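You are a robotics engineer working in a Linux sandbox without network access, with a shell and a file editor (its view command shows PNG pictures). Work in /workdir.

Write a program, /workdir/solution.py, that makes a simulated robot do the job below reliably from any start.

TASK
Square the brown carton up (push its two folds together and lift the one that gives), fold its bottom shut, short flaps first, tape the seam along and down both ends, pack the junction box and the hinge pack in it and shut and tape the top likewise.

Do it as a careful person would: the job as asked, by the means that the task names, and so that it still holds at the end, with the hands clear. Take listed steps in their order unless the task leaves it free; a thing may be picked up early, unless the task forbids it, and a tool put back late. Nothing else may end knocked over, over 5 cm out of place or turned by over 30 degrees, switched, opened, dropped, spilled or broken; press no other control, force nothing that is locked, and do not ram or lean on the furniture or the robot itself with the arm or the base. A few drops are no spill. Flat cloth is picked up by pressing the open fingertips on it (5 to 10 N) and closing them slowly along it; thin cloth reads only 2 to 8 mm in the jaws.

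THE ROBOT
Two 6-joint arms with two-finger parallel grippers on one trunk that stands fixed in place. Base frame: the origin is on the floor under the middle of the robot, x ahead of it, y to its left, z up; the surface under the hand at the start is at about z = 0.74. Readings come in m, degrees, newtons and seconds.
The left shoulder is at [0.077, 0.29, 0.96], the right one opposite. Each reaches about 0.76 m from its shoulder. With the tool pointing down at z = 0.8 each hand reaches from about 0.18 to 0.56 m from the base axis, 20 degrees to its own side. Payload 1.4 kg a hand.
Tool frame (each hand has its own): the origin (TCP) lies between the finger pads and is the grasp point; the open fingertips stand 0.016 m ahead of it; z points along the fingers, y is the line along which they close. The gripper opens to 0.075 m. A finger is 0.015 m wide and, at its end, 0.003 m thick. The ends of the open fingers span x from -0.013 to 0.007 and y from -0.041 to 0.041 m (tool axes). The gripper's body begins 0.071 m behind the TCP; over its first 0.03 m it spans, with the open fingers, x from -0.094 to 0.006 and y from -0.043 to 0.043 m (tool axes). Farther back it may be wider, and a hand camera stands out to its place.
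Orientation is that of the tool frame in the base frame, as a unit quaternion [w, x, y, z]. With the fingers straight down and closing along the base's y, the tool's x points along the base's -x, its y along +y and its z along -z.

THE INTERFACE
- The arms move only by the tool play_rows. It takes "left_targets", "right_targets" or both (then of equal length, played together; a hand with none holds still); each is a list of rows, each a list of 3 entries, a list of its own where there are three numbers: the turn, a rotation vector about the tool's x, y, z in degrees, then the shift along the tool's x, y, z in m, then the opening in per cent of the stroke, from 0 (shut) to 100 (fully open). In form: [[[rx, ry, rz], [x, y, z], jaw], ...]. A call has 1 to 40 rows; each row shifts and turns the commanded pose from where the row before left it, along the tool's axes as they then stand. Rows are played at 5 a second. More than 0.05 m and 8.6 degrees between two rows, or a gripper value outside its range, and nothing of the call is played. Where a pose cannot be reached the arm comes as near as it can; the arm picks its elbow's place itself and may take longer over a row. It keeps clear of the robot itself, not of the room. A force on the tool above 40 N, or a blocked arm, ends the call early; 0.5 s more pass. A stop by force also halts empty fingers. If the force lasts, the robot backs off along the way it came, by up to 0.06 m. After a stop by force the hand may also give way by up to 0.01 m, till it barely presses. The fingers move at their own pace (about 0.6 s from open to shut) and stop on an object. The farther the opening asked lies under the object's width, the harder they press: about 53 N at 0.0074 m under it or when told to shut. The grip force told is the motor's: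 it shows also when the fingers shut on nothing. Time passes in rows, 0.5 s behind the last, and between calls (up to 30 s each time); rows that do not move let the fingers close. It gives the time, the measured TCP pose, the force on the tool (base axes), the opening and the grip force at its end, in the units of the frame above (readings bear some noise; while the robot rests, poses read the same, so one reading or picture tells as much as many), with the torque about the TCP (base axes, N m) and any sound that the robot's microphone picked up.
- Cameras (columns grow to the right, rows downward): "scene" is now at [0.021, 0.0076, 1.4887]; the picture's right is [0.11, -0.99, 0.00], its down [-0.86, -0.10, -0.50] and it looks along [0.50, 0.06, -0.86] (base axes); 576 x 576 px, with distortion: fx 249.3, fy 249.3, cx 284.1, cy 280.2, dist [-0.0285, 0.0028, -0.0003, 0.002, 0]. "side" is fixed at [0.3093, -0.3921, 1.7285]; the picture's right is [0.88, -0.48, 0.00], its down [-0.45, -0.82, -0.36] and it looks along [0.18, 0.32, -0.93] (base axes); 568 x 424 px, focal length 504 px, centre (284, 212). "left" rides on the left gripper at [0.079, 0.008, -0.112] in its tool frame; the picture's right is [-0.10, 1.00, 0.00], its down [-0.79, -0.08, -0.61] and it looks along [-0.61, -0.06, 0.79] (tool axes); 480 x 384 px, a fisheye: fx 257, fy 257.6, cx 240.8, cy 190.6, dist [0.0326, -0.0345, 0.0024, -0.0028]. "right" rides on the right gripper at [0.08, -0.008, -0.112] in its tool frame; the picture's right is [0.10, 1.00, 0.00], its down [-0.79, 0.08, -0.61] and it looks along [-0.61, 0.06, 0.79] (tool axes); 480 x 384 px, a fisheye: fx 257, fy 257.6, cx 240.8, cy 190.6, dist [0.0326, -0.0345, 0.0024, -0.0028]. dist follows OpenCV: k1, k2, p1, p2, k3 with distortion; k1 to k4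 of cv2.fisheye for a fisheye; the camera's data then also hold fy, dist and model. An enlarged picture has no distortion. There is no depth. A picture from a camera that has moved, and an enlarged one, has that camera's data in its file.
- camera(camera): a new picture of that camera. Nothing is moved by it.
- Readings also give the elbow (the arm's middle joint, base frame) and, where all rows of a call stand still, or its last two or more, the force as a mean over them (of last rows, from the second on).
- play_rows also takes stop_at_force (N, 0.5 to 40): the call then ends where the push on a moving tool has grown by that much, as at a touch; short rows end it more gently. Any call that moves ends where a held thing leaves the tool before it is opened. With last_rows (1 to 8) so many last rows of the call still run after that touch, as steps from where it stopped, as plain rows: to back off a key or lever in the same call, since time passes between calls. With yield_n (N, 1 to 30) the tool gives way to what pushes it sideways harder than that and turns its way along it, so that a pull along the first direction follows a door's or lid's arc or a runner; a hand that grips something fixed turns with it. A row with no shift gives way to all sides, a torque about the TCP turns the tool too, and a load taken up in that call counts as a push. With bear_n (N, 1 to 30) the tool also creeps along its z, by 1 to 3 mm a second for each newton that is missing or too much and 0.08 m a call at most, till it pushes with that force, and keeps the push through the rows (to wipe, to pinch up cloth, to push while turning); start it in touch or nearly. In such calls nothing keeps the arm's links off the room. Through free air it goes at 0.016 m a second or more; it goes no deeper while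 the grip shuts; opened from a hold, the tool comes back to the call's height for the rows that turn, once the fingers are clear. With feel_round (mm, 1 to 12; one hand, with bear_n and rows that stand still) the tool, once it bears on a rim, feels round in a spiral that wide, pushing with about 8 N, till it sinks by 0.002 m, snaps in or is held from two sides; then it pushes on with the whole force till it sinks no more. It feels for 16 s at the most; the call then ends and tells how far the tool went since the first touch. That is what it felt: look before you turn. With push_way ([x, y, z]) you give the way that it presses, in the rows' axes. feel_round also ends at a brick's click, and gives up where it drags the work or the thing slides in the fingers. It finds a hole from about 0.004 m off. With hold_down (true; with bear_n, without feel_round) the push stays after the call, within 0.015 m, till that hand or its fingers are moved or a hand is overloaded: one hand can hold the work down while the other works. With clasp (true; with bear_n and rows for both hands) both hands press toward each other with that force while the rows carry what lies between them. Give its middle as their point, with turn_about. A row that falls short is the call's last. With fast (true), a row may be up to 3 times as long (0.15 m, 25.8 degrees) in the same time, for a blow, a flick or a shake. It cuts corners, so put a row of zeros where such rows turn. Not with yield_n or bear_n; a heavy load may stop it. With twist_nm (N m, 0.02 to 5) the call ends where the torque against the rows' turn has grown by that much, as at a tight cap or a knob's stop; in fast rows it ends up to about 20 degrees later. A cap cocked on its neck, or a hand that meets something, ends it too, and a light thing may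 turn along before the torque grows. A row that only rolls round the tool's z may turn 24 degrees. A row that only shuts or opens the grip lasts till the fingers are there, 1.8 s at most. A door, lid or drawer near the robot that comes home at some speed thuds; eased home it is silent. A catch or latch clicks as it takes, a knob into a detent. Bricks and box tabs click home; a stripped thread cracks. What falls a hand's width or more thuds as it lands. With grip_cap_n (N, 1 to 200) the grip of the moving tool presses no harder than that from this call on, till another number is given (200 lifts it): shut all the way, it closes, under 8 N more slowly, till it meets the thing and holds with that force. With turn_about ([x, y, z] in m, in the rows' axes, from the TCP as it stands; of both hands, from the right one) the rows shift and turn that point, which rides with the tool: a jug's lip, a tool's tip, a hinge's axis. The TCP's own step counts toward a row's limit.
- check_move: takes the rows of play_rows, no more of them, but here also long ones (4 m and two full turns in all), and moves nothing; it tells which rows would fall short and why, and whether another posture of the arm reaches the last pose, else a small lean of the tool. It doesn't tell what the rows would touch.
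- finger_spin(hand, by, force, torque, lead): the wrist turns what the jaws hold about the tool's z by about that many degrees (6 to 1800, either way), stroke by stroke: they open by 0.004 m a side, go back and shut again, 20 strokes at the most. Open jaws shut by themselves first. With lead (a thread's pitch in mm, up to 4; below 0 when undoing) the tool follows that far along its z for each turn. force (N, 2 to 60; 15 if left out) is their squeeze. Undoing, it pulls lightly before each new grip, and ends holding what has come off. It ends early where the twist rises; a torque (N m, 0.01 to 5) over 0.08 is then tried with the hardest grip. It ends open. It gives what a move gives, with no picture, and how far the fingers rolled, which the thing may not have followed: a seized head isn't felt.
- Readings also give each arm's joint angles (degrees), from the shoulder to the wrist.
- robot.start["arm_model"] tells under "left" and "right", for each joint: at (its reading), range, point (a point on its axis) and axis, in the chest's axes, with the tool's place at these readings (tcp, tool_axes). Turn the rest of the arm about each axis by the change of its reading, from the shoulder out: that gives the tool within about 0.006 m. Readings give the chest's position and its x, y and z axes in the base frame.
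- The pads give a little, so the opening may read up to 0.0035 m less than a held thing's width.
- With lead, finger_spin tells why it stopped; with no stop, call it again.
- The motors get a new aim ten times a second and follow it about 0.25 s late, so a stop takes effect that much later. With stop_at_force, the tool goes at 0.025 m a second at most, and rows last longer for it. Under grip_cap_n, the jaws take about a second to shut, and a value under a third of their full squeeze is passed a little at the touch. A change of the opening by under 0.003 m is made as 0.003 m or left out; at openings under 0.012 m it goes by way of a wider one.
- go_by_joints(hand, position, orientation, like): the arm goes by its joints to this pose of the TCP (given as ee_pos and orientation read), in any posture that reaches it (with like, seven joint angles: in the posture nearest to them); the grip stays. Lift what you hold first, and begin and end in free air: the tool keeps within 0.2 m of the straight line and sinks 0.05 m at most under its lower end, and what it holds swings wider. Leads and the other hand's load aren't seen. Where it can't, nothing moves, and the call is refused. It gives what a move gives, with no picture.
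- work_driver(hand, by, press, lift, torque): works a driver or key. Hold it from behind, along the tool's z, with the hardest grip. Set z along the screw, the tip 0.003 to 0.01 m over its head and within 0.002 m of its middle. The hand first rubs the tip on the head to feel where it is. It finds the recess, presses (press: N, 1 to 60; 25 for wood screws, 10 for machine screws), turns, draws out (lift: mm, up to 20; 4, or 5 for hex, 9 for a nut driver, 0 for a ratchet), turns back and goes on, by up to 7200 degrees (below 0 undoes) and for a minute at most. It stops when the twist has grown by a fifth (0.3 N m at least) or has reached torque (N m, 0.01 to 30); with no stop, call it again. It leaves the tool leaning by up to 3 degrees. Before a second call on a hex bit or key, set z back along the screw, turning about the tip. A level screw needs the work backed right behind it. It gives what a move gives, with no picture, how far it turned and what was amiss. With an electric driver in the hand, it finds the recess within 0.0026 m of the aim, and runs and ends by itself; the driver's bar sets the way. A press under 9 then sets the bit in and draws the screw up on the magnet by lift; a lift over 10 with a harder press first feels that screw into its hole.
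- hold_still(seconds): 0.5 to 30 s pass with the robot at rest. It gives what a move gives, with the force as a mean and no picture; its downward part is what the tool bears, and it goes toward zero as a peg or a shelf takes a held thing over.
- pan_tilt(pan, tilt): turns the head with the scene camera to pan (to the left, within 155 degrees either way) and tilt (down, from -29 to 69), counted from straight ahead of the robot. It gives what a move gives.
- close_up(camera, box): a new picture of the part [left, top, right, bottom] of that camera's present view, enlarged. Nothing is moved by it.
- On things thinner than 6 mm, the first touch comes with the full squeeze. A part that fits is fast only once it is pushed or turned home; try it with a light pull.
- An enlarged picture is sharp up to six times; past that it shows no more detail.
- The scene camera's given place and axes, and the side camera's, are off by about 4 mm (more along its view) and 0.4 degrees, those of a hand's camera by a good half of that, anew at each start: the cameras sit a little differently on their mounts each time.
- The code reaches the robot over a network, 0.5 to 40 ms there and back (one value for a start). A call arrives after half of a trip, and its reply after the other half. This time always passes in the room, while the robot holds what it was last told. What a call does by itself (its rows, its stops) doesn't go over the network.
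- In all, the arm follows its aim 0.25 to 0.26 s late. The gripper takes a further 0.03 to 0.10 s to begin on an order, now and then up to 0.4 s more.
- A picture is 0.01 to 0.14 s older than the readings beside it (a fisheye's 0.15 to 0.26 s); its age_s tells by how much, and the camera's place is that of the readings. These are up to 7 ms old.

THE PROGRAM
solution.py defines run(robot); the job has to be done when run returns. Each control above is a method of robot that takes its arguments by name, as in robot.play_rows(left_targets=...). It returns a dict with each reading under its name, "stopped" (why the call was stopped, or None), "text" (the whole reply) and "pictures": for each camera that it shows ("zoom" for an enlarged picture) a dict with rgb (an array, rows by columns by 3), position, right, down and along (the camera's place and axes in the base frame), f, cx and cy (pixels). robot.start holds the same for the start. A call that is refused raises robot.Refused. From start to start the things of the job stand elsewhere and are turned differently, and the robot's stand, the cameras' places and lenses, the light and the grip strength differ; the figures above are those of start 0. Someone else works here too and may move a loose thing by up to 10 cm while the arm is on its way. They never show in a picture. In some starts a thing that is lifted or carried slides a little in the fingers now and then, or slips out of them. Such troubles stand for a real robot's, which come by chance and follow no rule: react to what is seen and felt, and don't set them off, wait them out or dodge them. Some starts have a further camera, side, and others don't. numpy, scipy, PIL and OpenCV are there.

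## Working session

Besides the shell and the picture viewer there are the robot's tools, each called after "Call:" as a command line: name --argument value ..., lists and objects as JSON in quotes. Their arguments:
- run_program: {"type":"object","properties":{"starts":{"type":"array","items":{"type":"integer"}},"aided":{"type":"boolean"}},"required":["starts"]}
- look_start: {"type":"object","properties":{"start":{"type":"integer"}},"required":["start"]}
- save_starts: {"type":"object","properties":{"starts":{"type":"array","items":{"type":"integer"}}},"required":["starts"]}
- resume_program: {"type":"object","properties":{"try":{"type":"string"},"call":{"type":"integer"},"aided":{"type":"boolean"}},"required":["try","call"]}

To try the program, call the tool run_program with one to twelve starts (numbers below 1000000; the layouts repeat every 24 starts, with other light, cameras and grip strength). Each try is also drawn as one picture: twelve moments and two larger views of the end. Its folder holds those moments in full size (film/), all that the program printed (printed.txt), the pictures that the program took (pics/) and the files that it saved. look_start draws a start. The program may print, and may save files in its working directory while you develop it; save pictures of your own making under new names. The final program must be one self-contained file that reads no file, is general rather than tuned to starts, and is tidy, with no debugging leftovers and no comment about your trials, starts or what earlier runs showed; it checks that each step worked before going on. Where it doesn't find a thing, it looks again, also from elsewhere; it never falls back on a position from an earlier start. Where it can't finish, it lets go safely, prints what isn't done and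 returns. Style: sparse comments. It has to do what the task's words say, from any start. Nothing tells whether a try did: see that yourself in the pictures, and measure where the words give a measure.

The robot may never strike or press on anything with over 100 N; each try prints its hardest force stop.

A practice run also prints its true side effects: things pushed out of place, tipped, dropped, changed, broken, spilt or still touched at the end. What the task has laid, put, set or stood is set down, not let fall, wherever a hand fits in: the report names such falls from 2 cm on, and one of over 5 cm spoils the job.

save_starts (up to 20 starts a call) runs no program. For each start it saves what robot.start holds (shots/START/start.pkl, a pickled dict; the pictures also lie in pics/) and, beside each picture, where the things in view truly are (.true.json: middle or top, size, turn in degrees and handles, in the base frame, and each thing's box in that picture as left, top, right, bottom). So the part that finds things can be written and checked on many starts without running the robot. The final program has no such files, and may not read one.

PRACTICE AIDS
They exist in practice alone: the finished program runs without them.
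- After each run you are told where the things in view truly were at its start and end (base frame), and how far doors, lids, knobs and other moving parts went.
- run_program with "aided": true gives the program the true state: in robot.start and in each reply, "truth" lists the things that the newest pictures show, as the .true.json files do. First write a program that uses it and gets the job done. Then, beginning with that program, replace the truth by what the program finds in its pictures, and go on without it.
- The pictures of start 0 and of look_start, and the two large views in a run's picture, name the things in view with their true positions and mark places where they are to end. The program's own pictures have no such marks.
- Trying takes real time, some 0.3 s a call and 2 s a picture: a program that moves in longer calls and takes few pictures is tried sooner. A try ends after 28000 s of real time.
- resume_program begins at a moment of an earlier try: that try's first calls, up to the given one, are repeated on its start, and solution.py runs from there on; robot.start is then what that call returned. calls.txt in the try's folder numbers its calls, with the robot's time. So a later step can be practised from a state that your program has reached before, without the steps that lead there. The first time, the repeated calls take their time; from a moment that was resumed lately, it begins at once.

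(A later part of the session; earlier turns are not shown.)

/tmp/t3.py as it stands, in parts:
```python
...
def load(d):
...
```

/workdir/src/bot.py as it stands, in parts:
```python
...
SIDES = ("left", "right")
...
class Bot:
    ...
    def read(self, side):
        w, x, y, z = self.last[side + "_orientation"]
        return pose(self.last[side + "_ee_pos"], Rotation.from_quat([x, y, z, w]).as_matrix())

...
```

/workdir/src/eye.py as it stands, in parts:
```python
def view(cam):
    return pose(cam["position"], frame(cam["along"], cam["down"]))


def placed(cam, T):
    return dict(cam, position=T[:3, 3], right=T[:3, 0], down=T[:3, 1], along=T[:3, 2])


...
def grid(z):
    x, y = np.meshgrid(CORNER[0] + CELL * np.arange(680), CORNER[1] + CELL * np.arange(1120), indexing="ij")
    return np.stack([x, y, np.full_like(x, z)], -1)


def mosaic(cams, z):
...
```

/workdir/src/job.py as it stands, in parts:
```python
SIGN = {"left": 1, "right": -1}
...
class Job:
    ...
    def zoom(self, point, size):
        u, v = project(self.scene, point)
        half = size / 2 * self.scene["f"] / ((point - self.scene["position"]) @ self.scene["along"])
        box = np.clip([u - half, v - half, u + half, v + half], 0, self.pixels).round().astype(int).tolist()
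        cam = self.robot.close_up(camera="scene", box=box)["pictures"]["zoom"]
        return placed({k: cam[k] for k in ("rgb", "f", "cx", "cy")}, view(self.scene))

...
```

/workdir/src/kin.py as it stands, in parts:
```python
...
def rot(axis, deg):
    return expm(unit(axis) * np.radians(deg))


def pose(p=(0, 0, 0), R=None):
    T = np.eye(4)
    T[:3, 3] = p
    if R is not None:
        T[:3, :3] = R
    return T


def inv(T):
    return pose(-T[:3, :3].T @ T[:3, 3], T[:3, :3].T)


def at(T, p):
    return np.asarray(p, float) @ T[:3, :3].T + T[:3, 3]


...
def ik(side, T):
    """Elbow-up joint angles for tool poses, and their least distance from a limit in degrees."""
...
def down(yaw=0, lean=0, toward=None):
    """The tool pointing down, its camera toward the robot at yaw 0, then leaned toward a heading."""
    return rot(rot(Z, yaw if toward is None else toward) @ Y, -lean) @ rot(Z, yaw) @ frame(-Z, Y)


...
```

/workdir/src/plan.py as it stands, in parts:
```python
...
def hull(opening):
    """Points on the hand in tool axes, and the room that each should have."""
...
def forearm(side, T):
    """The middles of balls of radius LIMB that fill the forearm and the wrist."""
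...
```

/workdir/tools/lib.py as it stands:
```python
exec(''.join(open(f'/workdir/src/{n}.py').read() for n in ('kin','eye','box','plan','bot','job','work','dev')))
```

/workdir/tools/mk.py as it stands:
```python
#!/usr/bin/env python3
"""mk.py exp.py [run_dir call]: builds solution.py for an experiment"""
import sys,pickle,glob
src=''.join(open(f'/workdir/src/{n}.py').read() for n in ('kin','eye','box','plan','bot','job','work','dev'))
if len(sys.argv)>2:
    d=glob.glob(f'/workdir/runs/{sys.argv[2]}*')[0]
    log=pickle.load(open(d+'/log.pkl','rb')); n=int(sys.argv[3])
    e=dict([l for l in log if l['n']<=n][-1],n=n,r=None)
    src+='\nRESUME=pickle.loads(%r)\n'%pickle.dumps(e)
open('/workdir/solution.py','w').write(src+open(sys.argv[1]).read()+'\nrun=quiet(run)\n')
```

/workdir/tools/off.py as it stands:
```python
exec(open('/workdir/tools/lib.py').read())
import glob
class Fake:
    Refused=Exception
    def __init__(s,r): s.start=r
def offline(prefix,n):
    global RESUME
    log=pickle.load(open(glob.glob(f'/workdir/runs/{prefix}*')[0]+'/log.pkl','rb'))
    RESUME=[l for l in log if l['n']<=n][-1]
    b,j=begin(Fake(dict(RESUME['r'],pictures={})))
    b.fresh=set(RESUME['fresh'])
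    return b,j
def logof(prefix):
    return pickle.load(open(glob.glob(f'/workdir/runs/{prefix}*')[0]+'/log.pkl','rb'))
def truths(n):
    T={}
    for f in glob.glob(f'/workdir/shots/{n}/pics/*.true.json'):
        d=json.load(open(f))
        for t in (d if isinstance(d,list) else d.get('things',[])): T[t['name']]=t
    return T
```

```bash
cd /workdir && ls runs | tail -14; ls runs/092_start0 runs/092_start0/pics; cat /tmp/t3.py; echo ------; cat /tmp/t5.py; cat tools/mont.py
```

```text
091_start10
091_start3
092_start0
092_start1
092_start12
092_start13
092_start16
092_start18
092_start22
092_start23
092_start3
092_start6
092_start7
092_start8
runs/092_start0:
calls.txt
film
film.png
log.pkl
out.txt
pics
printed.txt
solution.py

runs/092_start0/pics:
000_left.json
000_left.png
000_right.json
000_right.png
000_scene.json
000_scene.png
000_side.json
000_side.png
003_scene.json
003_scene.png
004_zoom.json
004_zoom.png
005_zoom.json
005_zoom.png
006_zoom.json
006_zoom.png
exec(open('/workdir/tools/off.py').read())
import sys
from scipy.sparse import lil_matrix
def cal(scene,z,shots,zs=0.01,ps=0.001,rs=0.004):
    spread = np.r_[[0.004] * 3, [0.007] * 3, zs, ([0.012, 0.012, 0.02, 0.05, 0.04, 0.05] + [0.002] * 3 + [0.004] * 3) * 2, ([ps] * 3 + [rs] * 3) * len(shots)]
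    def one(x,y,shot):
        side, q, mount, cam, rays, pixels=shot
        arm=x[7 + 12 * SIDES.index(side):]; eye=scene["position"]+x[:3]
        ray = rays @ expm(x[3:6]).T
        T = nudged(fk(side, q + arm[:6] + droop(q)), y) @ nudged(mount, arm[6:])
        return (project(placed(cam, T), eye + ray * (z + x[6] - eye[2]) / ray[:, 2:]) - pixels).ravel() / 0.35
    x=np.zeros(len(spread))
    for it in range(6):
        H=np.diag(1/spread**2); g=x/spread**2; res=[]
        for i,s in enumerate(shots):
            idx=np.r_[0:7,7+12*SIDES.index(s[0])+np.arange(12),31+6*i+np.arange(6)]
            f=lambda x:one(x,x[31+6*i:],s); r=f(x); J=[]
            for k in idx:
                y=x.copy(); y[k]+=1e-6; J.append((f(y)-r)/1e-6)
            J=np.array(J); w=1/np.sqrt(1+(r/3)**2) if it>1 else 1+0*r
            H[np.ix_(idx,idx)]+=(J*w)@J.T; g[idx]+=(J*w)@r; res.append(r.std()*0.35)
        x=x-np.linalg.solve(H,g)
    return x,np.array(res),np.sqrt(np.diag(np.linalg.inv(H)))
def load(d):
    scene,z,shots,off=pickle.load(open(f'/tmp/{d}.pkl','rb'))
    s0=json.load(open(sorted(glob.glob(f'runs/{d}/pics/*scene.json'))[-1]))
    s0={k:np.array(v) if isinstance(v,list) else v for k,v in s0.items()}
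    sh=[]
    for s in shots:
        some=slice(None,None,len(s[4])//30+1)
        sh.append((*s[:4],at(inv(view(scene)),s[4][some])@view(s0)[:3,:3].T,s[5][some]))
    return s0,sh,scene,off
if __name__=="__main__":
  for d,zt in (('091_start10',0.748),('091_start3',0.733)):
    s0,sh,scene,off=load(d)
    print('survey moved scene',(scene['position']-s0['position'])*1000,logm(view(scene)[:3,:3]@view(s0)[:3,:3].T)*1000,[np.degrees(o).round(1) for o in off.values()])
    for name,sub,z,zs in (('all,z',sh,zt,1e-4),('all',sh,0.74,0.01),('a',sh[:12],0.74,0.01),('b',sh[12:24],0.74,0.01),('c',sh[24:48],0.74,0.01),('d',sh[48:],0.74,0.01)):
        x,res,sd=cal(s0,z,sub,zs)
        print(name,'scene',(x[:6]*1000).round(1),'dz',round((z+x[6]-zt)*1000,1),'±',round(sd[6]*1000,1),np.degrees(x[7:13]).round(1),np.degrees(x[19:25]).round(1),'px',np.median(res).round(2),res.max().round(2),(x[31:].reshape(-1,6).std(0)*1000).round(1))
------
__name__='x'
exec(open('/tmp/t3.py').read())
def cal2(scene,z,shots,model,sp,zs=1e-4,ps=0.0007,rs=0.003):
    n=len(sp)
    spread = np.r_[[0.004] * 3, [0.007] * 3, zs, (list(sp) + [0.002] * 3 + [0.004] * 3) * 2]; m=len(spread)
    spread=np.r_[spread, ([ps] * 3 + [rs] * 3) * len(shots)]
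    def one(x,y,shot):
        side, q, mount, cam, rays, pixels=shot
        arm=x[7 + (n+6) * SIDES.index(side):]; eye=scene["position"]+x[:3]
        ray = rays @ expm(x[3:6]).T
        T = nudged(model(side,q,arm), y) @ nudged(mount, arm[n:])
        return (project(placed(cam, T), eye + ray * (z + x[6] - eye[2]) / ray[:, 2:]) - pixels).ravel() / 0.35
    x=np.zeros(len(spread))
    for it in range(5):
        H=np.diag(1/spread**2); g=x/spread**2; c=((x/spread)**2).sum()
        for i,s in enumerate(shots):
            idx=np.r_[0:7,7+(n+6)*SIDES.index(s[0])+np.arange(n+6),m+6*i+np.arange(6)]
            f=lambda x:one(x,x[m+6*i:],s); r=f(x); J=[]
            for k in idx:
                y=x.copy(); y[k]+=1e-6; J.append((f(y)-r)/1e-6)
            J=np.array(J); w=1/np.sqrt(1+(r/3)**2) if it>1 else 1+0*r
            H[np.ix_(idx,idx)]+=(J*w)@J.T; g[idx]+=(J*w)@r; c+=(r*r*w).sum()
        x=x-np.linalg.solve(H,g)
    ev=c+np.linalg.slogdet(H)[1]+2*np.log(spread).sum()
    return x,ev,x[7:7+n],x[13+n:13+2*n],x[m:].reshape(-1,6)
o=[0.03,0.05,0.07,0.12,0.05,0.05]
def m0(s,q,a): return fk(s,q+a[:6]+droop(q))
def m1(s,q,a): return shifted(m0(s,q,a),a[6:9])
def m2(s,q,a): return fk(s,q+a[:6]+droop(q)+a[6:12]*(q-vec(0,.5,0,.9,0,0)))
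def m3(s,q,a): T=m1(s,q,a); return shifted(T,a[9:18].reshape(3,3)@(at(T,-TCP)-BASE[s]-vec(.4,0,.1)))
def m4(s,q,a): T=m1(s,q,a); return shifted(T,a[9:18].reshape(3,3)@(T[:3,3]-BASE[s]-vec(.4,0,-.1)))
def m5(s,q,a): return fk(s,q+a[:6]+droop(q)+a[6:12]*np.sin(2*q)+a[12:18]*np.cos(2*q))
if len(sys.argv)>1:
  d,zt=(('091_start10',0.748),('091_start3',0.733))[int(sys.argv[1])]
  s0,sh,scene,off=load(d); out=d
  for name,m,sp in (('off',m0,o),('base',m1,o+[.02]*3),('gain',m2,o+[.03]*6),('warpW',m3,o+[.02]*3+[.04]*9),('warpT',m4,o+[.02]*3+[.04]*9),('sin2',m5,o+[.015]*12)):
    x,ev,l,r,e=cal2(s0,zt,sh,m,sp)
    out+=f"\n{name} {ev:.0f} scene {(x[:6]*1000).round()} res {(e.std(0)*1000).round(1)}"
    if name in('base','warpW','gain'):
      for a in (l,r): out+=f"\n     {np.degrees(a[:6]).round(1)} {(a[6:]*1000).round()}"
  print(re.sub(' +',' ',out))
import sys
from PIL import Image, ImageDraw
def mont(files,out,cols=3,h=420):
    ims=[]
    for f in files:
        im=Image.open(f).convert('RGB') if isinstance(f,str) else f
        im=im.resize((int(im.width*h/im.height),h),Image.LANCZOS)
        if isinstance(f,str): ImageDraw.Draw(im).text((3,3),'/'.join(f.split('/')[-3:]).replace('pics/','').replace('.png',''),fill=(255,255,0))
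        ims.append(im)
    w=max(i.width for i in ims); rows=(len(ims)+cols-1)//cols
    M=Image.new('RGB',(w*min(cols,len(ims)),h*rows))
    for k,i in enumerate(ims): M.paste(i,((k%cols)*w,(k//cols)*h))
    M.save(out)
if __name__=='__main__':
    mont(sys.argv[4:],sys.argv[1],int(sys.argv[2]),int(sys.argv[3]))
```

```bash
cd /workdir && python3 - <<'E'
import re
s=open('exp/e52.py').read()
new='''
SURVEY = ((0.44, 0.12, -0.28, 0.92, 0, 15, 0), (0.33, 0.12, -0.22, 0.97, -20, 30, -20), (0.36, 0.3, -0.48, 0.9, -50, 20, -50), (0.48, 0.28, -0.44, 0.88, -85, 5, -85),
          (0.5, 0.24, -0.2, 0.95, -60, 45, -10), (0.44, 0.2, -0.08, 0.9, -95, 35, -80), (0.5, 0.14, -0.12, 0.88, -25, 40, -30), (0.42, -0.04, -0.34, 0.9, -10, 45, -75),
          (0.42, 0.07, -0.33, 0.9, 55, 20, -20))
'''
s=new+s[s.index('def run'):]
open('exp/e52.py','w').write(s)
exec(open('tools/lib.py').read()); exec(new)
for x,*ys,z,yaw,lean,toward in SURVEY:
    T={s: pose((x, y, z), down(SIGN[s] * yaw, lean, SIGN[s] * toward)) for s, y in zip(SIDES, ys)}
    P={s:np.r_[at(T[s],hull(.075)[0]),forearm(s,T[s])] for s in SIDES}
    print([ik(s,T[s])[1].round() for s in SIDES], np.linalg.norm(P['left'][:,None]-P['right'],axis=-1).min().round(2), [P[s][:,0].max().round(2) for s in SIDES],[P[s][:,2].min().round(2) for s in SIDES])
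E
python3 tools/mk.py exp/e52.py; python3 tools/mont.py v/a.png 4 400 runs/092_start{0,1,3,6,7,8,12,13,16,18,22,23}/pics/003_scene.png
```

```text
[np.float64(31.0), np.float64(37.0)] 0.27 [np.float64(0.52), np.float64(0.52)] [np.float64(0.91), np.float64(0.91)]
[np.float64(46.0), np.float64(45.0)] 0.18 [np.float64(0.4), np.float64(0.4)] [np.float64(0.96), np.float64(0.96)]
[np.float64(43.0), np.float64(29.0)] 0.59 [np.float64(0.45), np.float64(0.45)] [np.float64(0.89), np.float64(0.89)]
[np.float64(24.0), np.float64(18.0)] 0.53 [np.float64(0.55), np.float64(0.55)] [np.float64(0.88), np.float64(0.88)]
[np.float64(60.0), np.float64(63.0)] 0.23 [np.float64(0.54), np.float64(0.54)] [np.float64(0.92), np.float64(0.92)]
[np.float64(33.0), np.float64(50.0)] 0.18 [np.float64(0.5), np.float64(0.5)] [np.float64(0.89), np.float64(0.89)]
[np.float64(68.0), np.float64(70.0)] 0.13 [np.float64(0.56), np.float64(0.56)] [np.float64(0.87), np.float64(0.87)]
[np.float64(58.0), np.float64(22.0)] 0.23 [np.float64(0.52), np.float64(0.52)] [np.float64(0.87), np.float64(0.87)]
[np.float64(36.0), np.float64(48.0)] 0.24 [np.float64(0.5), np.float64(0.5)] [np.float64(0.88), np.float64(0.88)]Traceback (most recent call last):
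  File "/workdir/tools/mont.py", line 15, in <module>
    mont(sys.argv[4:],sys.argv[1],int(sys.argv[2]),int(sys.argv[3]))
    ~~~~^^^^^^^^^^^^^^^^^^^^^^^^^^^^^^^^^^^^^^^^^^^^^^^^^^^^^^^^^^^^
  File "/workdir/tools/mont.py", line 6, in mont
    im=Image.open(f).convert('RGB') if isinstance(f,str) else f
       ~~~~~~~~~~^^^
    fp = builtins.open(filename, "rb")
FileNotFoundError: [Errno 2] No such file or directory: 'runs/092_start8/pics/003_scene.png'
```

View /workdir/v/a.png

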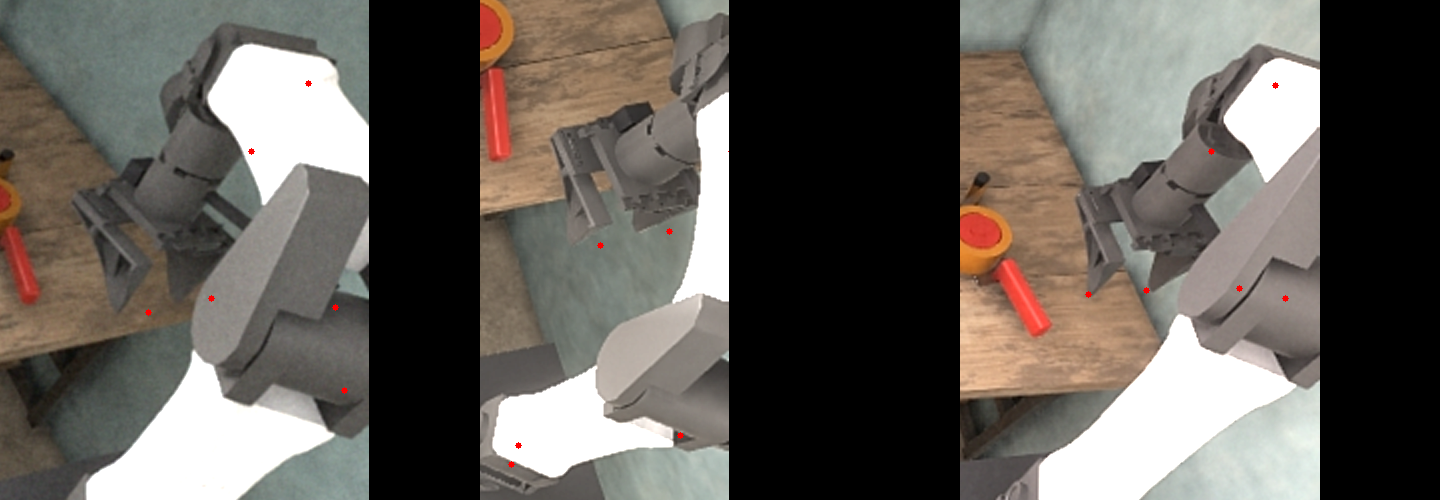

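```bash
cd /workdir && python3 tools/mont.py v/a.png 4 480 $(for s in 0 1 3 6 7 8 12 13 16 18 22 23; do ls runs/092_start$s/pics/*scene.png | tail -1; done)
```

```text
(no output)
```

View /workdir/v/a.png

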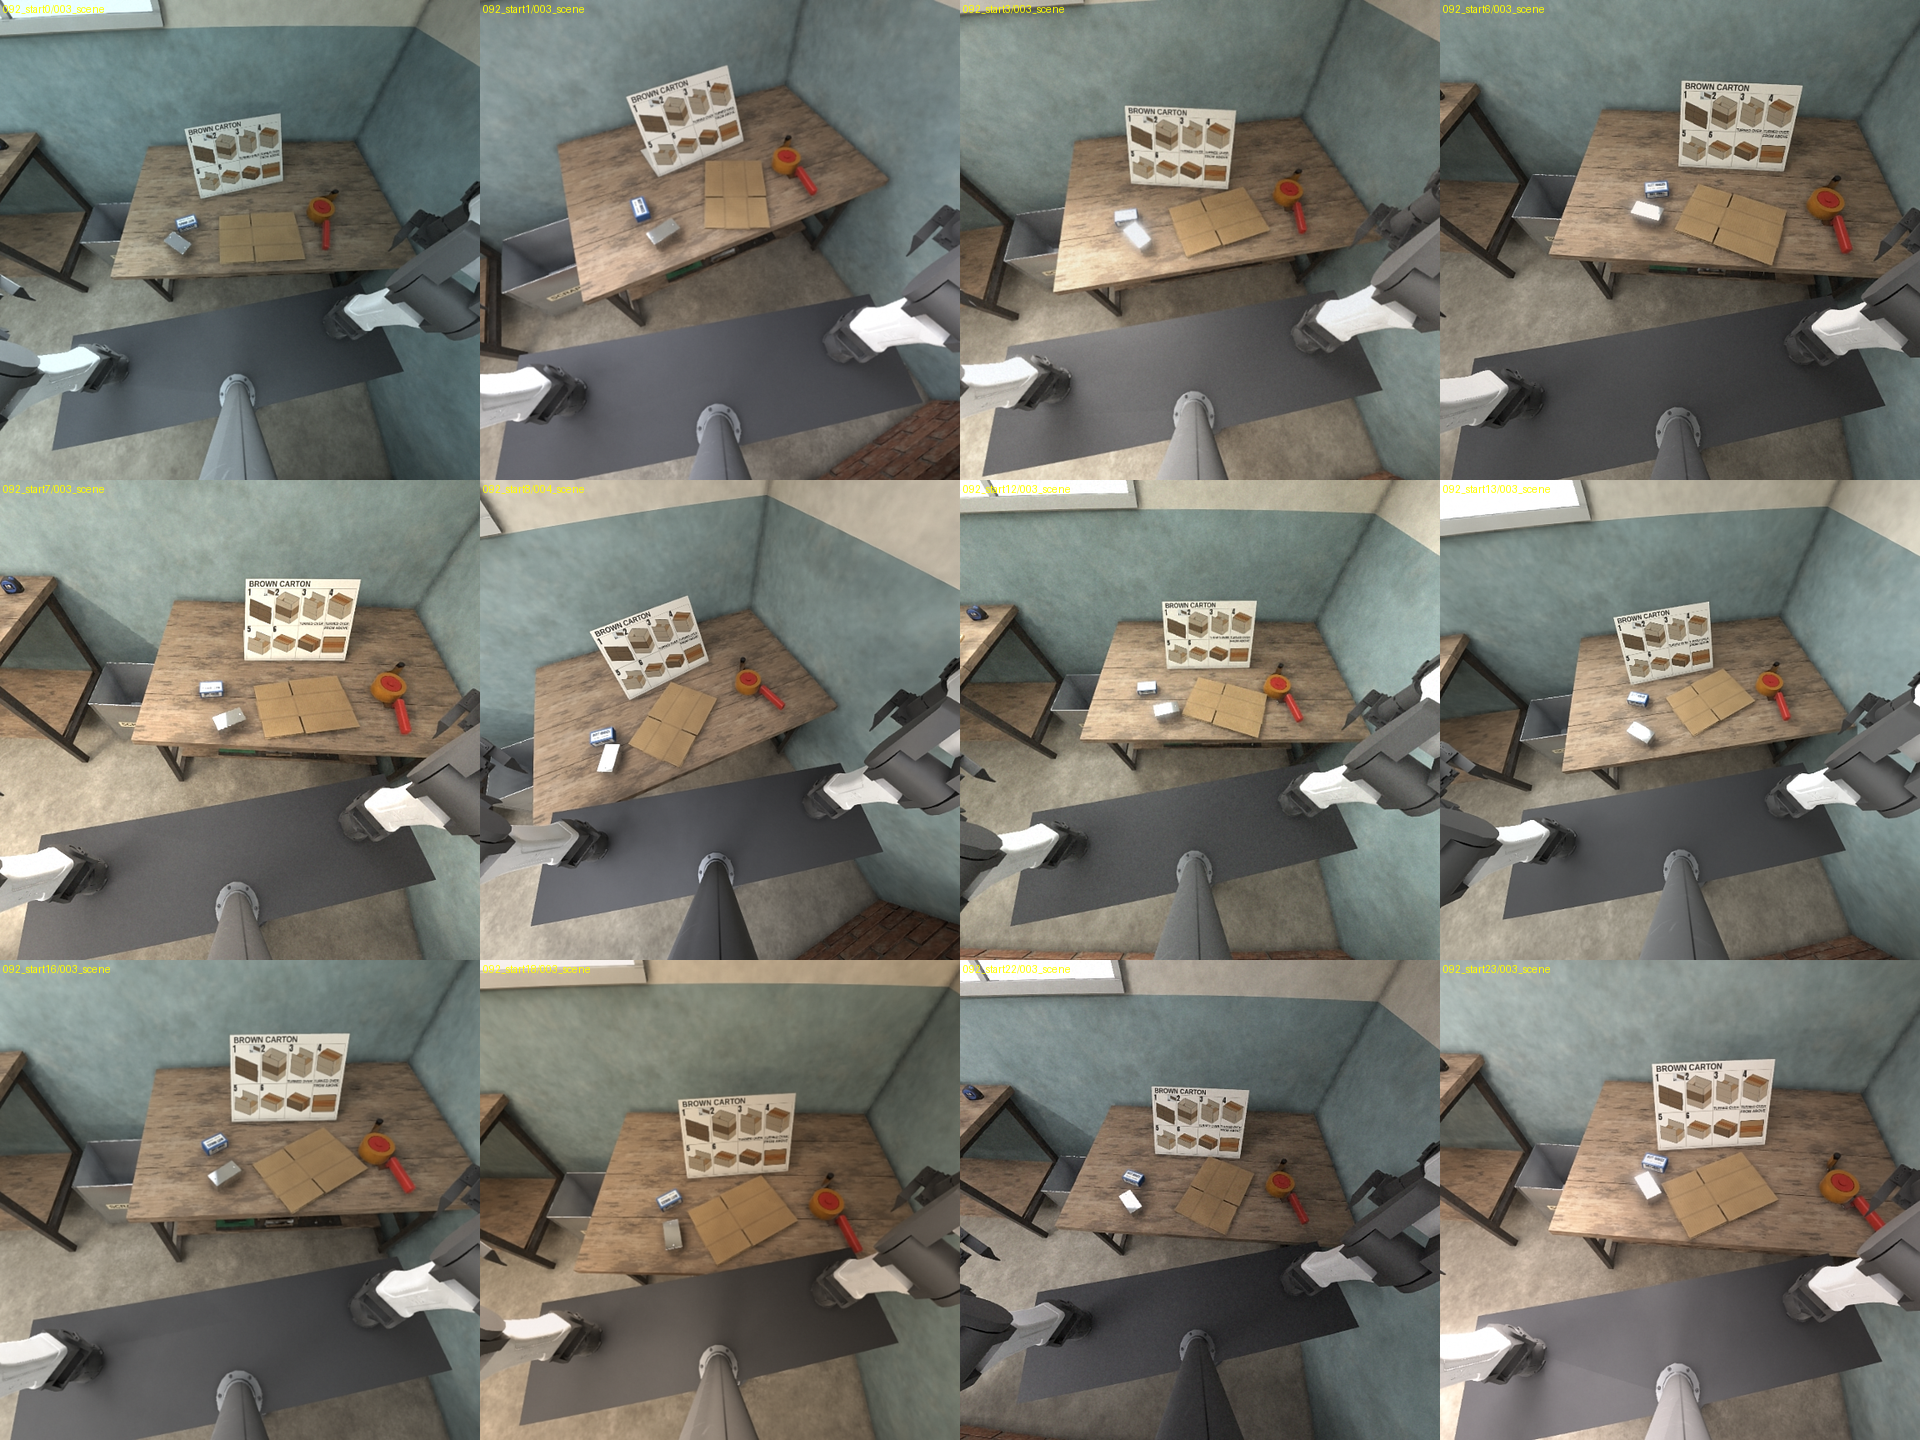

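Call:
run_program --starts '[3,0,6,22]' --aided true

```text
start 3: the program ran to its end; ended at 35 s after 35 calls; force stops 0; side effects: none; picture: runs/093_start3/film.png
truly, at the start (base frame, m): brown carton middle [0.521, -0.123, 0.734], turned -80.0 degrees; junction box middle [0.492, 0.115, 0.754], turned 33.0 degrees; brown carton inside top [0.482, -0.13, 0.806], turned -80.0 degrees; hinge pack middle [0.594, 0.157, 0.75], turned -89.0 degrees; brown carton back bottom flap middle [0.466, -0.275, 0.743], turned to 0.0 degrees (shut 90.0, open 0.0); red tape gun middle [0.563, -0.5, 0.762], turned -12.0 degrees; brown carton back wall middle [0.546, -0.261, 0.743], turned to 178.0 degrees (shut 90.0, open 0.0)
truly, at the end (base frame, m): brown carton middle [0.521, -0.123, 0.734], turned -80.0 degrees; junction box middle [0.492, 0.115, 0.754], turned 33.0 degrees; brown carton inside top [0.482, -0.13, 0.806], turned -80.0 degrees; hinge pack middle [0.594, 0.157, 0.75], turned -89.0 degrees
truly, parts that move: brown carton back bottom flap turns from 90 (shut) to 0 (open) degrees: 0 at the start, 0 to 0 on the way, 0 at the end; brown carton back wall turns from 90 (shut) to 0 (open) degrees: 178 at the start, 178 to 178 on the way, 178 at the end; brown carton front bottom flap turns from 90 (shut) to 0 (open) degrees: 0 at the start, 0 to 0 on the way, 0 at the end; brown carton left bottom flap turns from 90 (shut) to 0 (open) degrees: 0 at the start, 0 to 0 on the way, 0 at the end; brown carton back top flap turns from 90 (shut) to 0 (open) degrees: 0 at the start, 0 to 0 on the way, 0 at the end; brown carton left wall turns from 90 (shut) to 0 (open) degrees: 2 at the start, 2 to 2 on the way, 2 at the end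; brown carton front top flap turns from 90 (shut) to 0 (open) degrees: 0 at the start, 0 to 0 on the way, 0 at the end; brown carton left top flap turns from 90 (shut) to 0 (open) degrees: 0 at the start, 0 to 0 on the way, 0 at the end

start 0: the program ran to its end; ended at 34 s after 35 calls; force stops 0; side effects: none; picture: runs/093_start0/film.png
truly, at the start (base frame, m): junction box middle [0.461, 0.146, 0.761], turned 44.0 degrees; brown carton inside top [0.42, -0.111, 0.813], turned -97.0 degrees; hinge pack middle [0.564, 0.109, 0.757], turned 101.0 degrees; red tape gun middle [0.483, -0.47, 0.769], turned -24.0 degrees; brown carton left bottom flap middle [0.386, -0.077, 0.748], turned to 0.0 degrees (shut 90.0, open 0.0); brown carton right bottom flap middle [0.361, -0.275, 0.744], turned to -0.0 degrees (shut 90.0, open 0.0); brown carton front bottom flap middle [0.378, -0.106, 0.741], turned to 0.0 degrees (shut 90.0, open 0.0); brown carton right wall middle [0.438, -0.285, 0.744], turned to 2.0 degrees (shut 90.0, open 0.0); brown carton left wall middle [0.463, -0.086, 0.748], turned to 2.0 degrees (shut 90.0, open 0.0); brown carton back bottom flap middle [0.361, -0.245, 0.75], turned to 0.0 degrees (shut 90.0, open 0.0); brown carton back wall middle [0.442, -0.255, 0.75], turned to 178.0 degrees (shut 90.0, open 0.0); brown carton back top flap middle [0.522, -0.265, 0.75], turned to 0.0 degrees (shut 90.0, open 0.0); brown carton left top flap middle [0.54, -0.096, 0.748], turned to 0.0 degrees (shut 90.0, open 0.0); brown carton front top flap middle [0.54, -0.126, 0.741], turned to 0.0 degrees (shut 90.0, open 0.0)
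truly, at the end (base frame, m): brown carton middle [0.459, -0.116, 0.741], turned -97.0 degrees; junction box middle [0.461, 0.146, 0.761], turned 44.0 degrees; brown carton inside top [0.42, -0.111, 0.813], turned -97.0 degrees; hinge pack middle [0.564, 0.109, 0.757], turned 101.0 degrees
truly, parts that move: brown carton left bottom flap turns from 90 (shut) to 0 (open) degrees: 0 at the start, 0 to 0 on the way, 0 at the end; brown carton right bottom flap turns from 90 (shut) to 0 (open) degrees: -0 at the start, -0 to -0 on the way, -0 at the end; brown carton front bottom flap turns from 90 (shut) to 0 (open) degrees: 0 at the start, 0 to 0 on the way, 0 at the end; brown carton right wall turns from 90 (shut) to 0 (open) degrees: 2 at the start, 2 to 2 on the way, 2 at the end; brown carton left wall turns from 90 (shut) to 0 (open) degrees: 2 at the start, 2 to 2 on the way, 2 at the end; brown carton back bottom flap turns from 90 (shut) to 0 (open) degrees: 0 at the start, 0 to 0 on the way, 0 at the end; brown carton back wall turns from 90 (shut) to 0 (open) degrees: 178 at the start, 178 to 178 on the way, 178 at the end; brown carton back top flap turns from 90 (shut) to 0 (open) degrees: 0 at the start, 0 to 0 on the way, 0 at the end

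start 6: the program ran to its end; ended at 34 s after 35 calls; force stops 0; side effects: none; picture: runs/093_start6/film.png
truly, at the start (base frame, m): brown carton middle [0.535, -0.228, 0.746], turned -124.0 degrees; junction box middle [0.564, -0.003, 0.765], turned -119.0 degrees; brown carton inside top [0.502, -0.206, 0.818], turned -124.0 degrees; hinge pack middle [0.673, -0.049, 0.761], turned -93.0 degrees; brown carton back bottom flap middle [0.389, -0.299, 0.755], turned to 0.0 degrees (shut 90.0, open 0.0); brown carton right bottom flap middle [0.376, -0.326, 0.749], turned to -0.0 degrees (shut 90.0, open 0.0); brown carton back wall middle [0.457, -0.344, 0.755], turned to 178.0 degrees (shut 90.0, open 0.0); brown carton front bottom flap middle [0.467, -0.183, 0.746], turned to 0.0 degrees (shut 90.0, open 0.0); brown carton left bottom flap middle [0.487, -0.16, 0.752], turned to 0.0 degrees (shut 90.0, open 0.0); brown carton left wall middle [0.551, -0.202, 0.752], turned to 2.0 degrees (shut 90.0, open 0.0); brown carton back top flap middle [0.525, -0.389, 0.755], turned to 0.0 degrees (shut 90.0, open 0.0); brown carton front top flap middle [0.602, -0.272, 0.746], turned to 0.0 degrees (shut 90.0, open 0.0); brown carton left top flap middle [0.616, -0.245, 0.752], turned to 0.0 degrees (shut 90.0, open 0.0)
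truly, at the end (base frame, m): brown carton middle [0.535, -0.228, 0.746], turned -124.0 degrees; junction box middle [0.564, -0.003, 0.765], turned -119.0 degrees; brown carton inside top [0.502, -0.206, 0.818], turned -124.0 degrees; hinge pack middle [0.673, -0.049, 0.761], turned -93.0 degrees
truly, parts that move: brown carton back bottom flap turns from 90 (shut) to 0 (open) degrees: 0 at the start, 0 to 0 on the way, 0 at the end; brown carton right bottom flap turns from 90 (shut) to 0 (open) degrees: -0 at the start, -0 to -0 on the way, -0 at the end; brown carton back wall turns from 90 (shut) to 0 (open) degrees: 178 at the start, 178 to 178 on the way, 178 at the end; brown carton front bottom flap turns from 90 (shut) to 0 (open) degrees: 0 at the start, 0 to 0 on the way, 0 at the end; brown carton left bottom flap turns from 90 (shut) to 0 (open) degrees: 0 at the start, 0 to 0 on the way, 0 at the end; brown carton left wall turns from 90 (shut) to 0 (open) degrees: 2 at the start, 2 to 2 on the way, 2 at the end; brown carton back top flap turns from 90 (shut) to 0 (open) degrees: 0 at the start, 0 to 0 on the way, 0 at the end; brown carton front top flap turns from 90 (shut) to 0 (open) degrees: 0 at the start, 0 to 0 on the way, 0 at the end

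start 22: the program ran to its end; ended at 34 s after 35 calls; force stops 0; side effects: none; picture: runs/093_start22/film.png
truly, at the start (base frame, m): brown carton middle [0.423, -0.138, 0.739], turned -38.0 degrees; junction box middle [0.473, 0.183, 0.758], turned 28.0 degrees; brown carton inside top [0.399, -0.169, 0.811], turned -38.0 degrees; hinge pack middle [0.608, 0.173, 0.754], turned -123.0 degrees; brown carton left bottom flap middle [0.352, -0.181, 0.745], turned to 0.0 degrees (shut 90.0, open 0.0); brown carton front bottom flap middle [0.373, -0.202, 0.739], turned to 0.0 degrees (shut 90.0, open 0.0); brown carton left wall middle [0.399, -0.119, 0.745], turned to 2.0 degrees (shut 90.0, open 0.0); brown carton back bottom flap middle [0.484, -0.288, 0.748], turned to 0.0 degrees (shut 90.0, open 0.0); brown carton left top flap middle [0.447, -0.058, 0.745], turned to 0.0 degrees (shut 90.0, open 0.0); brown carton back wall middle [0.533, -0.224, 0.748], turned to 178.0 degrees (shut 90.0, open 0.0); brown carton front top flap middle [0.473, -0.074, 0.739], turned to 0.0 degrees (shut 90.0, open 0.0); red tape gun middle [0.412, -0.466, 0.766], turned 1.0 degrees; brown carton back top flap middle [0.583, -0.159, 0.748], turned to 0.0 degrees (shut 90.0, open 0.0); brown carton right top flap middle [0.605, -0.181, 0.742], turned to -0.0 degrees (shut 90.0, open 0.0)
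truly, at the end (base frame, m): brown carton middle [0.423, -0.138, 0.739], turned -38.0 degrees; junction box middle [0.473, 0.183, 0.758], turned 28.0 degrees; brown carton inside top [0.399, -0.169, 0.811], turned -38.0 degrees; hinge pack middle [0.608, 0.173, 0.754], turned -123.0 degrees; red tape gun middle [0.412, -0.466, 0.766], turned 1.0 degrees
truly, parts that move: brown carton left bottom flap turns from 90 (shut) to 0 (open) degrees: 0 at the start, 0 to 0 on the way, 0 at the end; brown carton front bottom flap turns from 90 (shut) to 0 (open) degrees: 0 at the start, 0 to 0 on the way, 0 at the end; brown carton left wall turns from 90 (shut) to 0 (open) degrees: 2 at the start, 2 to 2 on the way, 2 at the end; brown carton back bottom flap turns from 90 (shut) to 0 (open) degrees: 0 at the start, 0 to 0 on the way, 0 at the end; brown carton left top flap turns from 90 (shut) to 0 (open) degrees: 0 at the start, 0 to 0 on the way, 0 at the end; brown carton back wall turns from 90 (shut) to 0 (open) degrees: 178 at the start, 178 to 178 on the way, 178 at the end; brown carton front top flap turns from 90 (shut) to 0 (open) degrees: 0 at the start, 0 to 0 on the way, 0 at the end; brown carton back top flap turns from 90 (shut) to 0 (open) degrees: 0 at the start, 0 to 0 on the way, 0 at the end
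```

```bash
cd /workdir && for d in runs/093_*; do echo $d; tail -3 $d/out.txt | cut -c1-200; ls -la $d/cal.pkl; done
```

```text
runs/093_start0
-rw-r--r-- 1 agent agent 13952039 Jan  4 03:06 runs/093_start0/cal.pkl
runs/093_start22
-rw-r--r-- 1 agent agent 13951982 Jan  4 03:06 runs/093_start22/cal.pkl
runs/093_start3
-rw-r--r-- 1 agent agent 13950229 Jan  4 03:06 runs/093_start3/cal.pkl
runs/093_start6
-rw-r--r-- 1 agent agent 13951988 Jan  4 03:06 runs/093_start6/cal.pkl
```

```bash
cd /workdir && python3 - <<'E'
exec(open('tools/off.py').read())
from PIL import Image
ims=[]
for s in (3,0,6,22):
    d=pickle.load(open(f'runs/093_start{s}/cal.pkl','rb'))
    z=d['truth']['junction box']['foot_top_z'][0]
    print([c['rgb'].shape for c in d['cams']],[round(c['f']) for c in d['cams']], list(d['truth']))
    ims.append(mosaic(d['cams'],z)[::-1,::-1])
Image.fromarray(np.vstack([np.hstack(ims[:2]),np.hstack(ims[2:])])).resize((1792,1088),Image.LANCZOS).save('v/a.png')
E
ls runs/090_start10/pics runs/089_start10/pics
```

```text
[(576, 576, 3), (576, 576, 3), (576, 576, 3), (576, 576, 3)] [283, 898, 968, 943] ['brown carton', 'junction box', 'inside', 'hinge pack', 'back bottom flap', 'red tape gun', 'back wall']
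[(576, 576, 3), (576, 576, 3), (576, 576, 3), (576, 576, 3)] [249, 896, 970, 946] ['junction box', 'inside', 'hinge pack', 'red tape gun', 'left bottom flap', 'right bottom flap', 'front bottom flap', 'right wall', 'left wall', 'back bottom flap', 'back wall', 'back top flap', 'left top flap', 'front top flap']
[(576, 576, 3), (576, 576, 3), (576, 576, 3), (576, 576, 3)] [312, 897, 967, 949] ['brown carton', 'junction box', 'inside', 'hinge pack', 'back bottom flap', 'right bottom flap', 'back wall', 'front bottom flap', 'left bottom flap', 'left wall', 'back top flap', 'front top flap', 'left top flap', 'red tape gun']
[(576, 576, 3), (576, 576, 3), (576, 576, 3), (576, 576, 3)] [244, 900, 968, 950] ['brown carton', 'junction box', 'inside', 'hinge pack', 'left bottom flap', 'front bottom flap', 'left wall', 'back bottom flap', 'left top flap', 'back wall', 'front top flap', 'red tape gun', 'back top flap', 'right top flap']
runs/089_start10/pics:
200_scene.json
200_scene.png
201_zoom.json
201_zoom.png
265_zoom.json
265_zoom.png

runs/090_start10/pics:
277_scene.json
277_scene.png
278_zoom.json
278_zoom.png
298_zoom.json
298_zoom.png
305_zoom.json
305_zoom.png
312_zoom.json
312_zoom.png
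318_zoom.json
318_zoom.png
326_zoom.json
326_zoom.png
```

View /workdir/v/a.png

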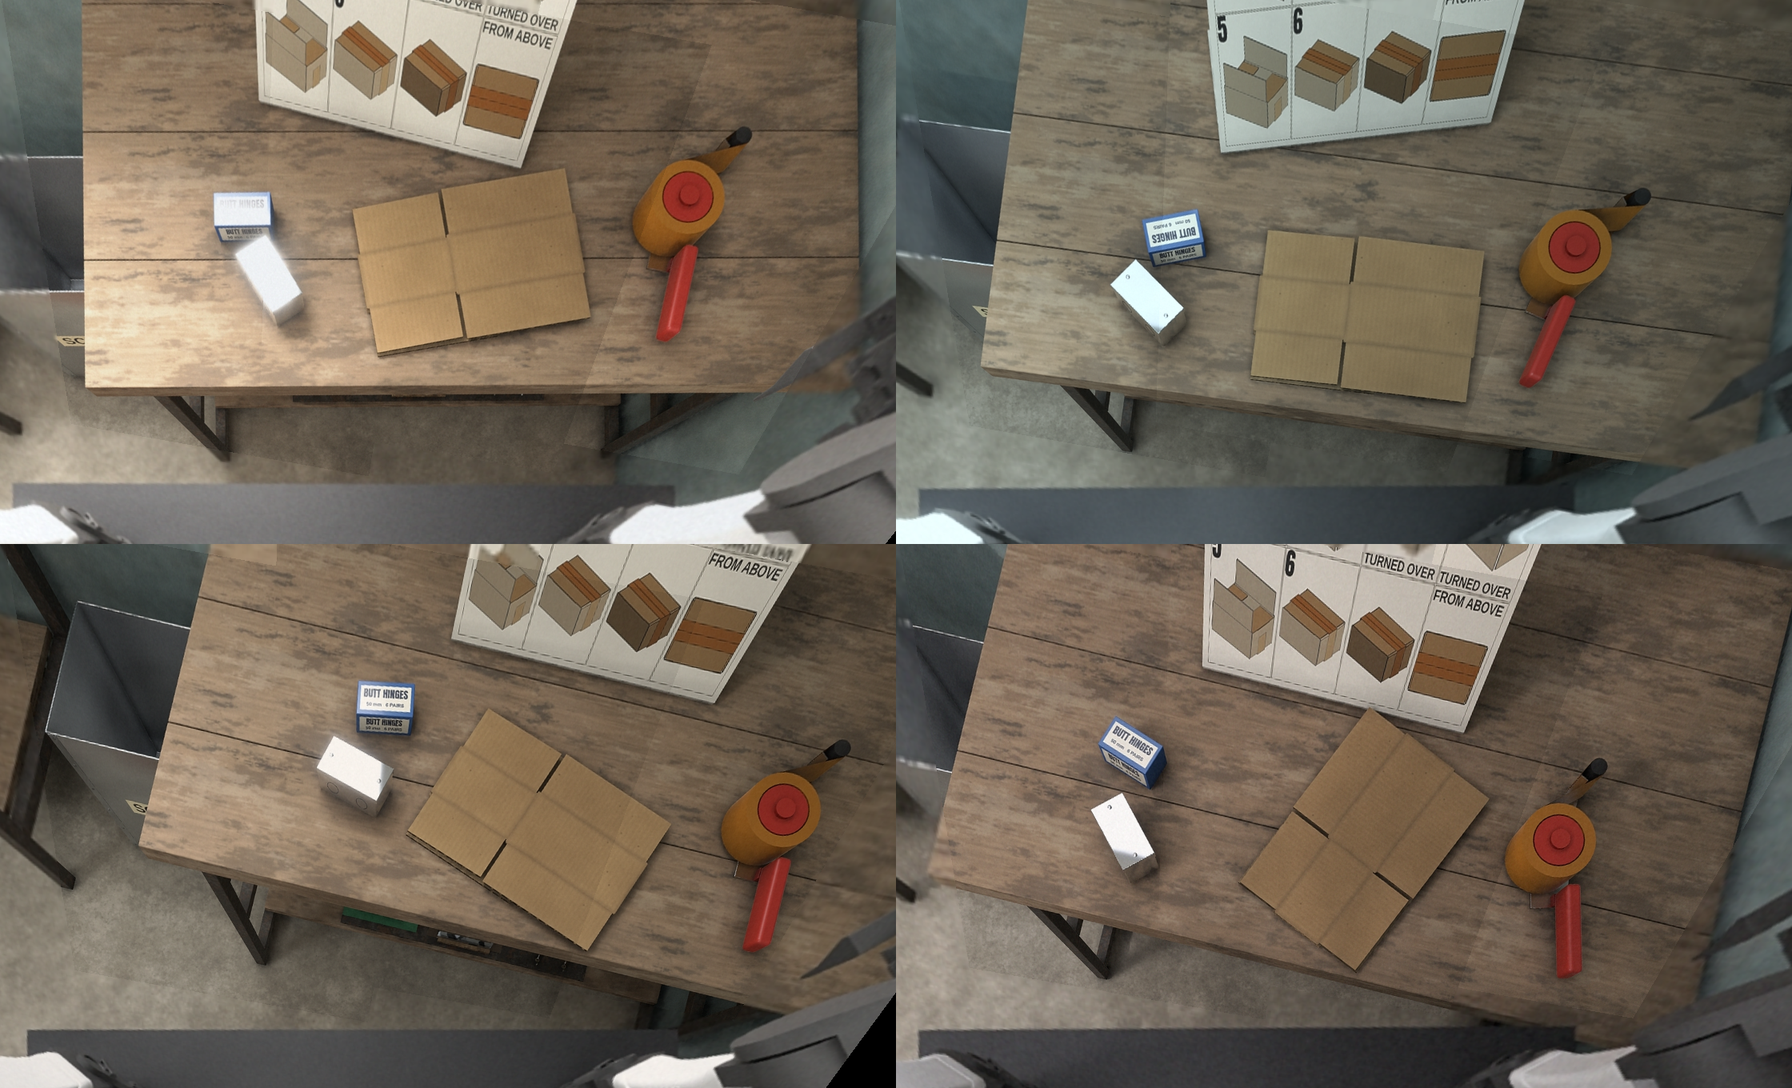

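```bash
cd /workdir && cat > tools/data.py <<'E'
exec(open('/workdir/tools/off.py').read())
from PIL import Image
def loadcam(f):
    c={k:np.array(v) if isinstance(v,list) else v for k,v in json.load(open(f[:-4]+'.json')).items()}
    c['rgb']=np.array(Image.open(f).convert('RGB')); return c
def first(s):
    """scene + zooms with parked hands, table height, truth"""
    d=f'/workdir/runs/092_start{s}/pics/'
    sc=loadcam(sorted(glob.glob(d+'*scene.png'))[-1])
    cams=[sc]+[placed({k:c[k] for k in ('rgb','f','cx','cy')},view(sc)) for c in map(loadcam,sorted(glob.glob(d+'*zoom.png')))]
    T=truths(s); return cams,T['junction box']['foot_top_z'][0],T
S12=(0,1,3,6,7,8,12,13,16,18,22,23)
def show(ims,cols=3,w=1800,out='/workdir/v/a.png'):
    ims=[np.dstack([i]*3) if i.ndim==2 else i for i in ims]; ims=[np.clip(i,0,255).astype(np.uint8) for i in ims]
    ims=[cv2.resize(i,ims[0].shape[1::-1]) for i in ims]
    ims+= [ims[0]*0]*(-len(ims)%cols)
    M=np.vstack([np.hstack(ims[i:i+cols]) for i in range(0,len(ims),cols)])
    Image.fromarray(M).resize((w,int(M.shape[0]*w/M.shape[1])),Image.LANCZOS).save(out)
E
python3 - <<'E'
exec(open('tools/data.py').read())
ims=[]
for s in S12:
    cams,z,T=first(s)
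    m=mosaic(cams,z); L=np.log(cv2.GaussianBlur(m.astype(np.float32),(0,0),1.5)+3)
    a,b=L[...,0]-L[...,1],L[...,1]-L[...,2]
    c=T['brown carton inside']; C=pose([*c['top'][:2],z],rot(Z,c['yaw']))@pose([0.07,0.0397,0]); Q=abs(at(inv(C),grid(z)))
    ins=(Q[...,0]<0.16)&(Q[...,1]<0.1); ring=(Q[...,0]<0.23)&(Q[...,1]<0.16)&((Q[...,0]>0.19)|(Q[...,1]>0.135))
    pc=lambda v:np.percentile(v,(5,50,95)).round(2)
    print(s,'carton a',pc(a[ins]),'b',pc(b[ins]),'table a',pc(a[ring]),'b',pc(b[ring]),'b-a',pc((b-a)[ins]),pc((b-a)[ring]))
    if s in(0,3,22): ims+=[x[::-1,::-1] for x in (128+(a-np.median(a[ring]))*500,128+(b-np.median(b[ring]))*500,128+(b-a-np.median((b-a)[ring]))*500)]
show(ims)
print(list(T))
E
```

```text
0 carton a [0.11 0.12 0.12] b [0.28 0.3  0.3 ] table a [0.05 0.07 0.09] b [0.14 0.16 0.18] b-a [0.16 0.18 0.19] [0.08 0.09 0.1 ]
1 carton a [0.19 0.2  0.21] b [0.28 0.31 0.32] table a [0.03 0.16 0.18] b [0.05 0.17 0.19] b-a [0.09 0.11 0.12] [-0.01  0.01  0.03]
3 carton a [0.2  0.21 0.23] b [0.33 0.36 0.37] table a [0.14 0.17 0.19] b [0.18 0.21 0.24] b-a [0.12 0.14 0.16] [0.02 0.04 0.06]
6 carton a [0.2  0.21 0.22] b [0.33 0.34 0.35] table a [0.13 0.17 0.18] b [0.17 0.21 0.23] b-a [0.12 0.13 0.14] [0.02 0.04 0.06]
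7 carton a [0.21 0.22 0.22] b [0.34 0.35 0.37] table a [0.15 0.18 0.19] b [0.19 0.22 0.24] b-a [0.12 0.14 0.15] [0.03 0.04 0.06]
8 carton a [0.19 0.2  0.21] b [0.3  0.32 0.33] table a [0.03 0.16 0.18] b [0.06 0.18 0.2 ] b-a [0.11 0.12 0.13] [0.   0.02 0.04]
12 carton a [0.17 0.18 0.19] b [0.33 0.35 0.36] table a [0.07 0.14 0.43] b [0.14 0.21 0.77] b-a [0.15 0.17 0.18] [0.04 0.07 0.32]
13 carton a [0.17 0.18 0.19] b [0.31 0.33 0.34] table a [0.12 0.15 0.17] b [0.17 0.2  0.22] b-a [0.13 0.15 0.16] [0.03 0.05 0.06]
16 carton a [0.19 0.2  0.21] b [0.32 0.34 0.35] table a [0.09 0.16 0.28] b [0.14 0.2  0.3 ] b-a [0.12 0.14 0.15] [0.02 0.04 0.08]
18 carton a [0.27 0.28 0.29] b [0.4  0.41 0.42] table a [0.08 0.23 0.25] b [0.08 0.27 0.29] b-a [0.12 0.13 0.14] [-0.    0.04  0.06]
22 carton a [0.22 0.23 0.24] b [0.3  0.32 0.33] table a [0.04 0.18 0.19] b [0.06 0.17 0.2 ] b-a [0.07 0.08 0.1 ] [-0.02  0.    0.03]
23 carton a [0.22 0.24 0.24] b [0.31 0.33 0.34] table a [0.02 0.19 0.22] b [0.   0.19 0.21] b-a [0.08 0.09 0.1 ] [-0.03 -0.01  0.01]
['brown carton', 'junction box', 'brown carton inside', 'hinge pack', 'brown carton left bottom flap', 'brown carton front bottom flap', 'brown carton back bottom flap', 'brown carton left wall', 'brown carton back wall', 'brown carton left top flap', 'brown carton front top flap', 'brown carton back top flap', 'leaflet']
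```

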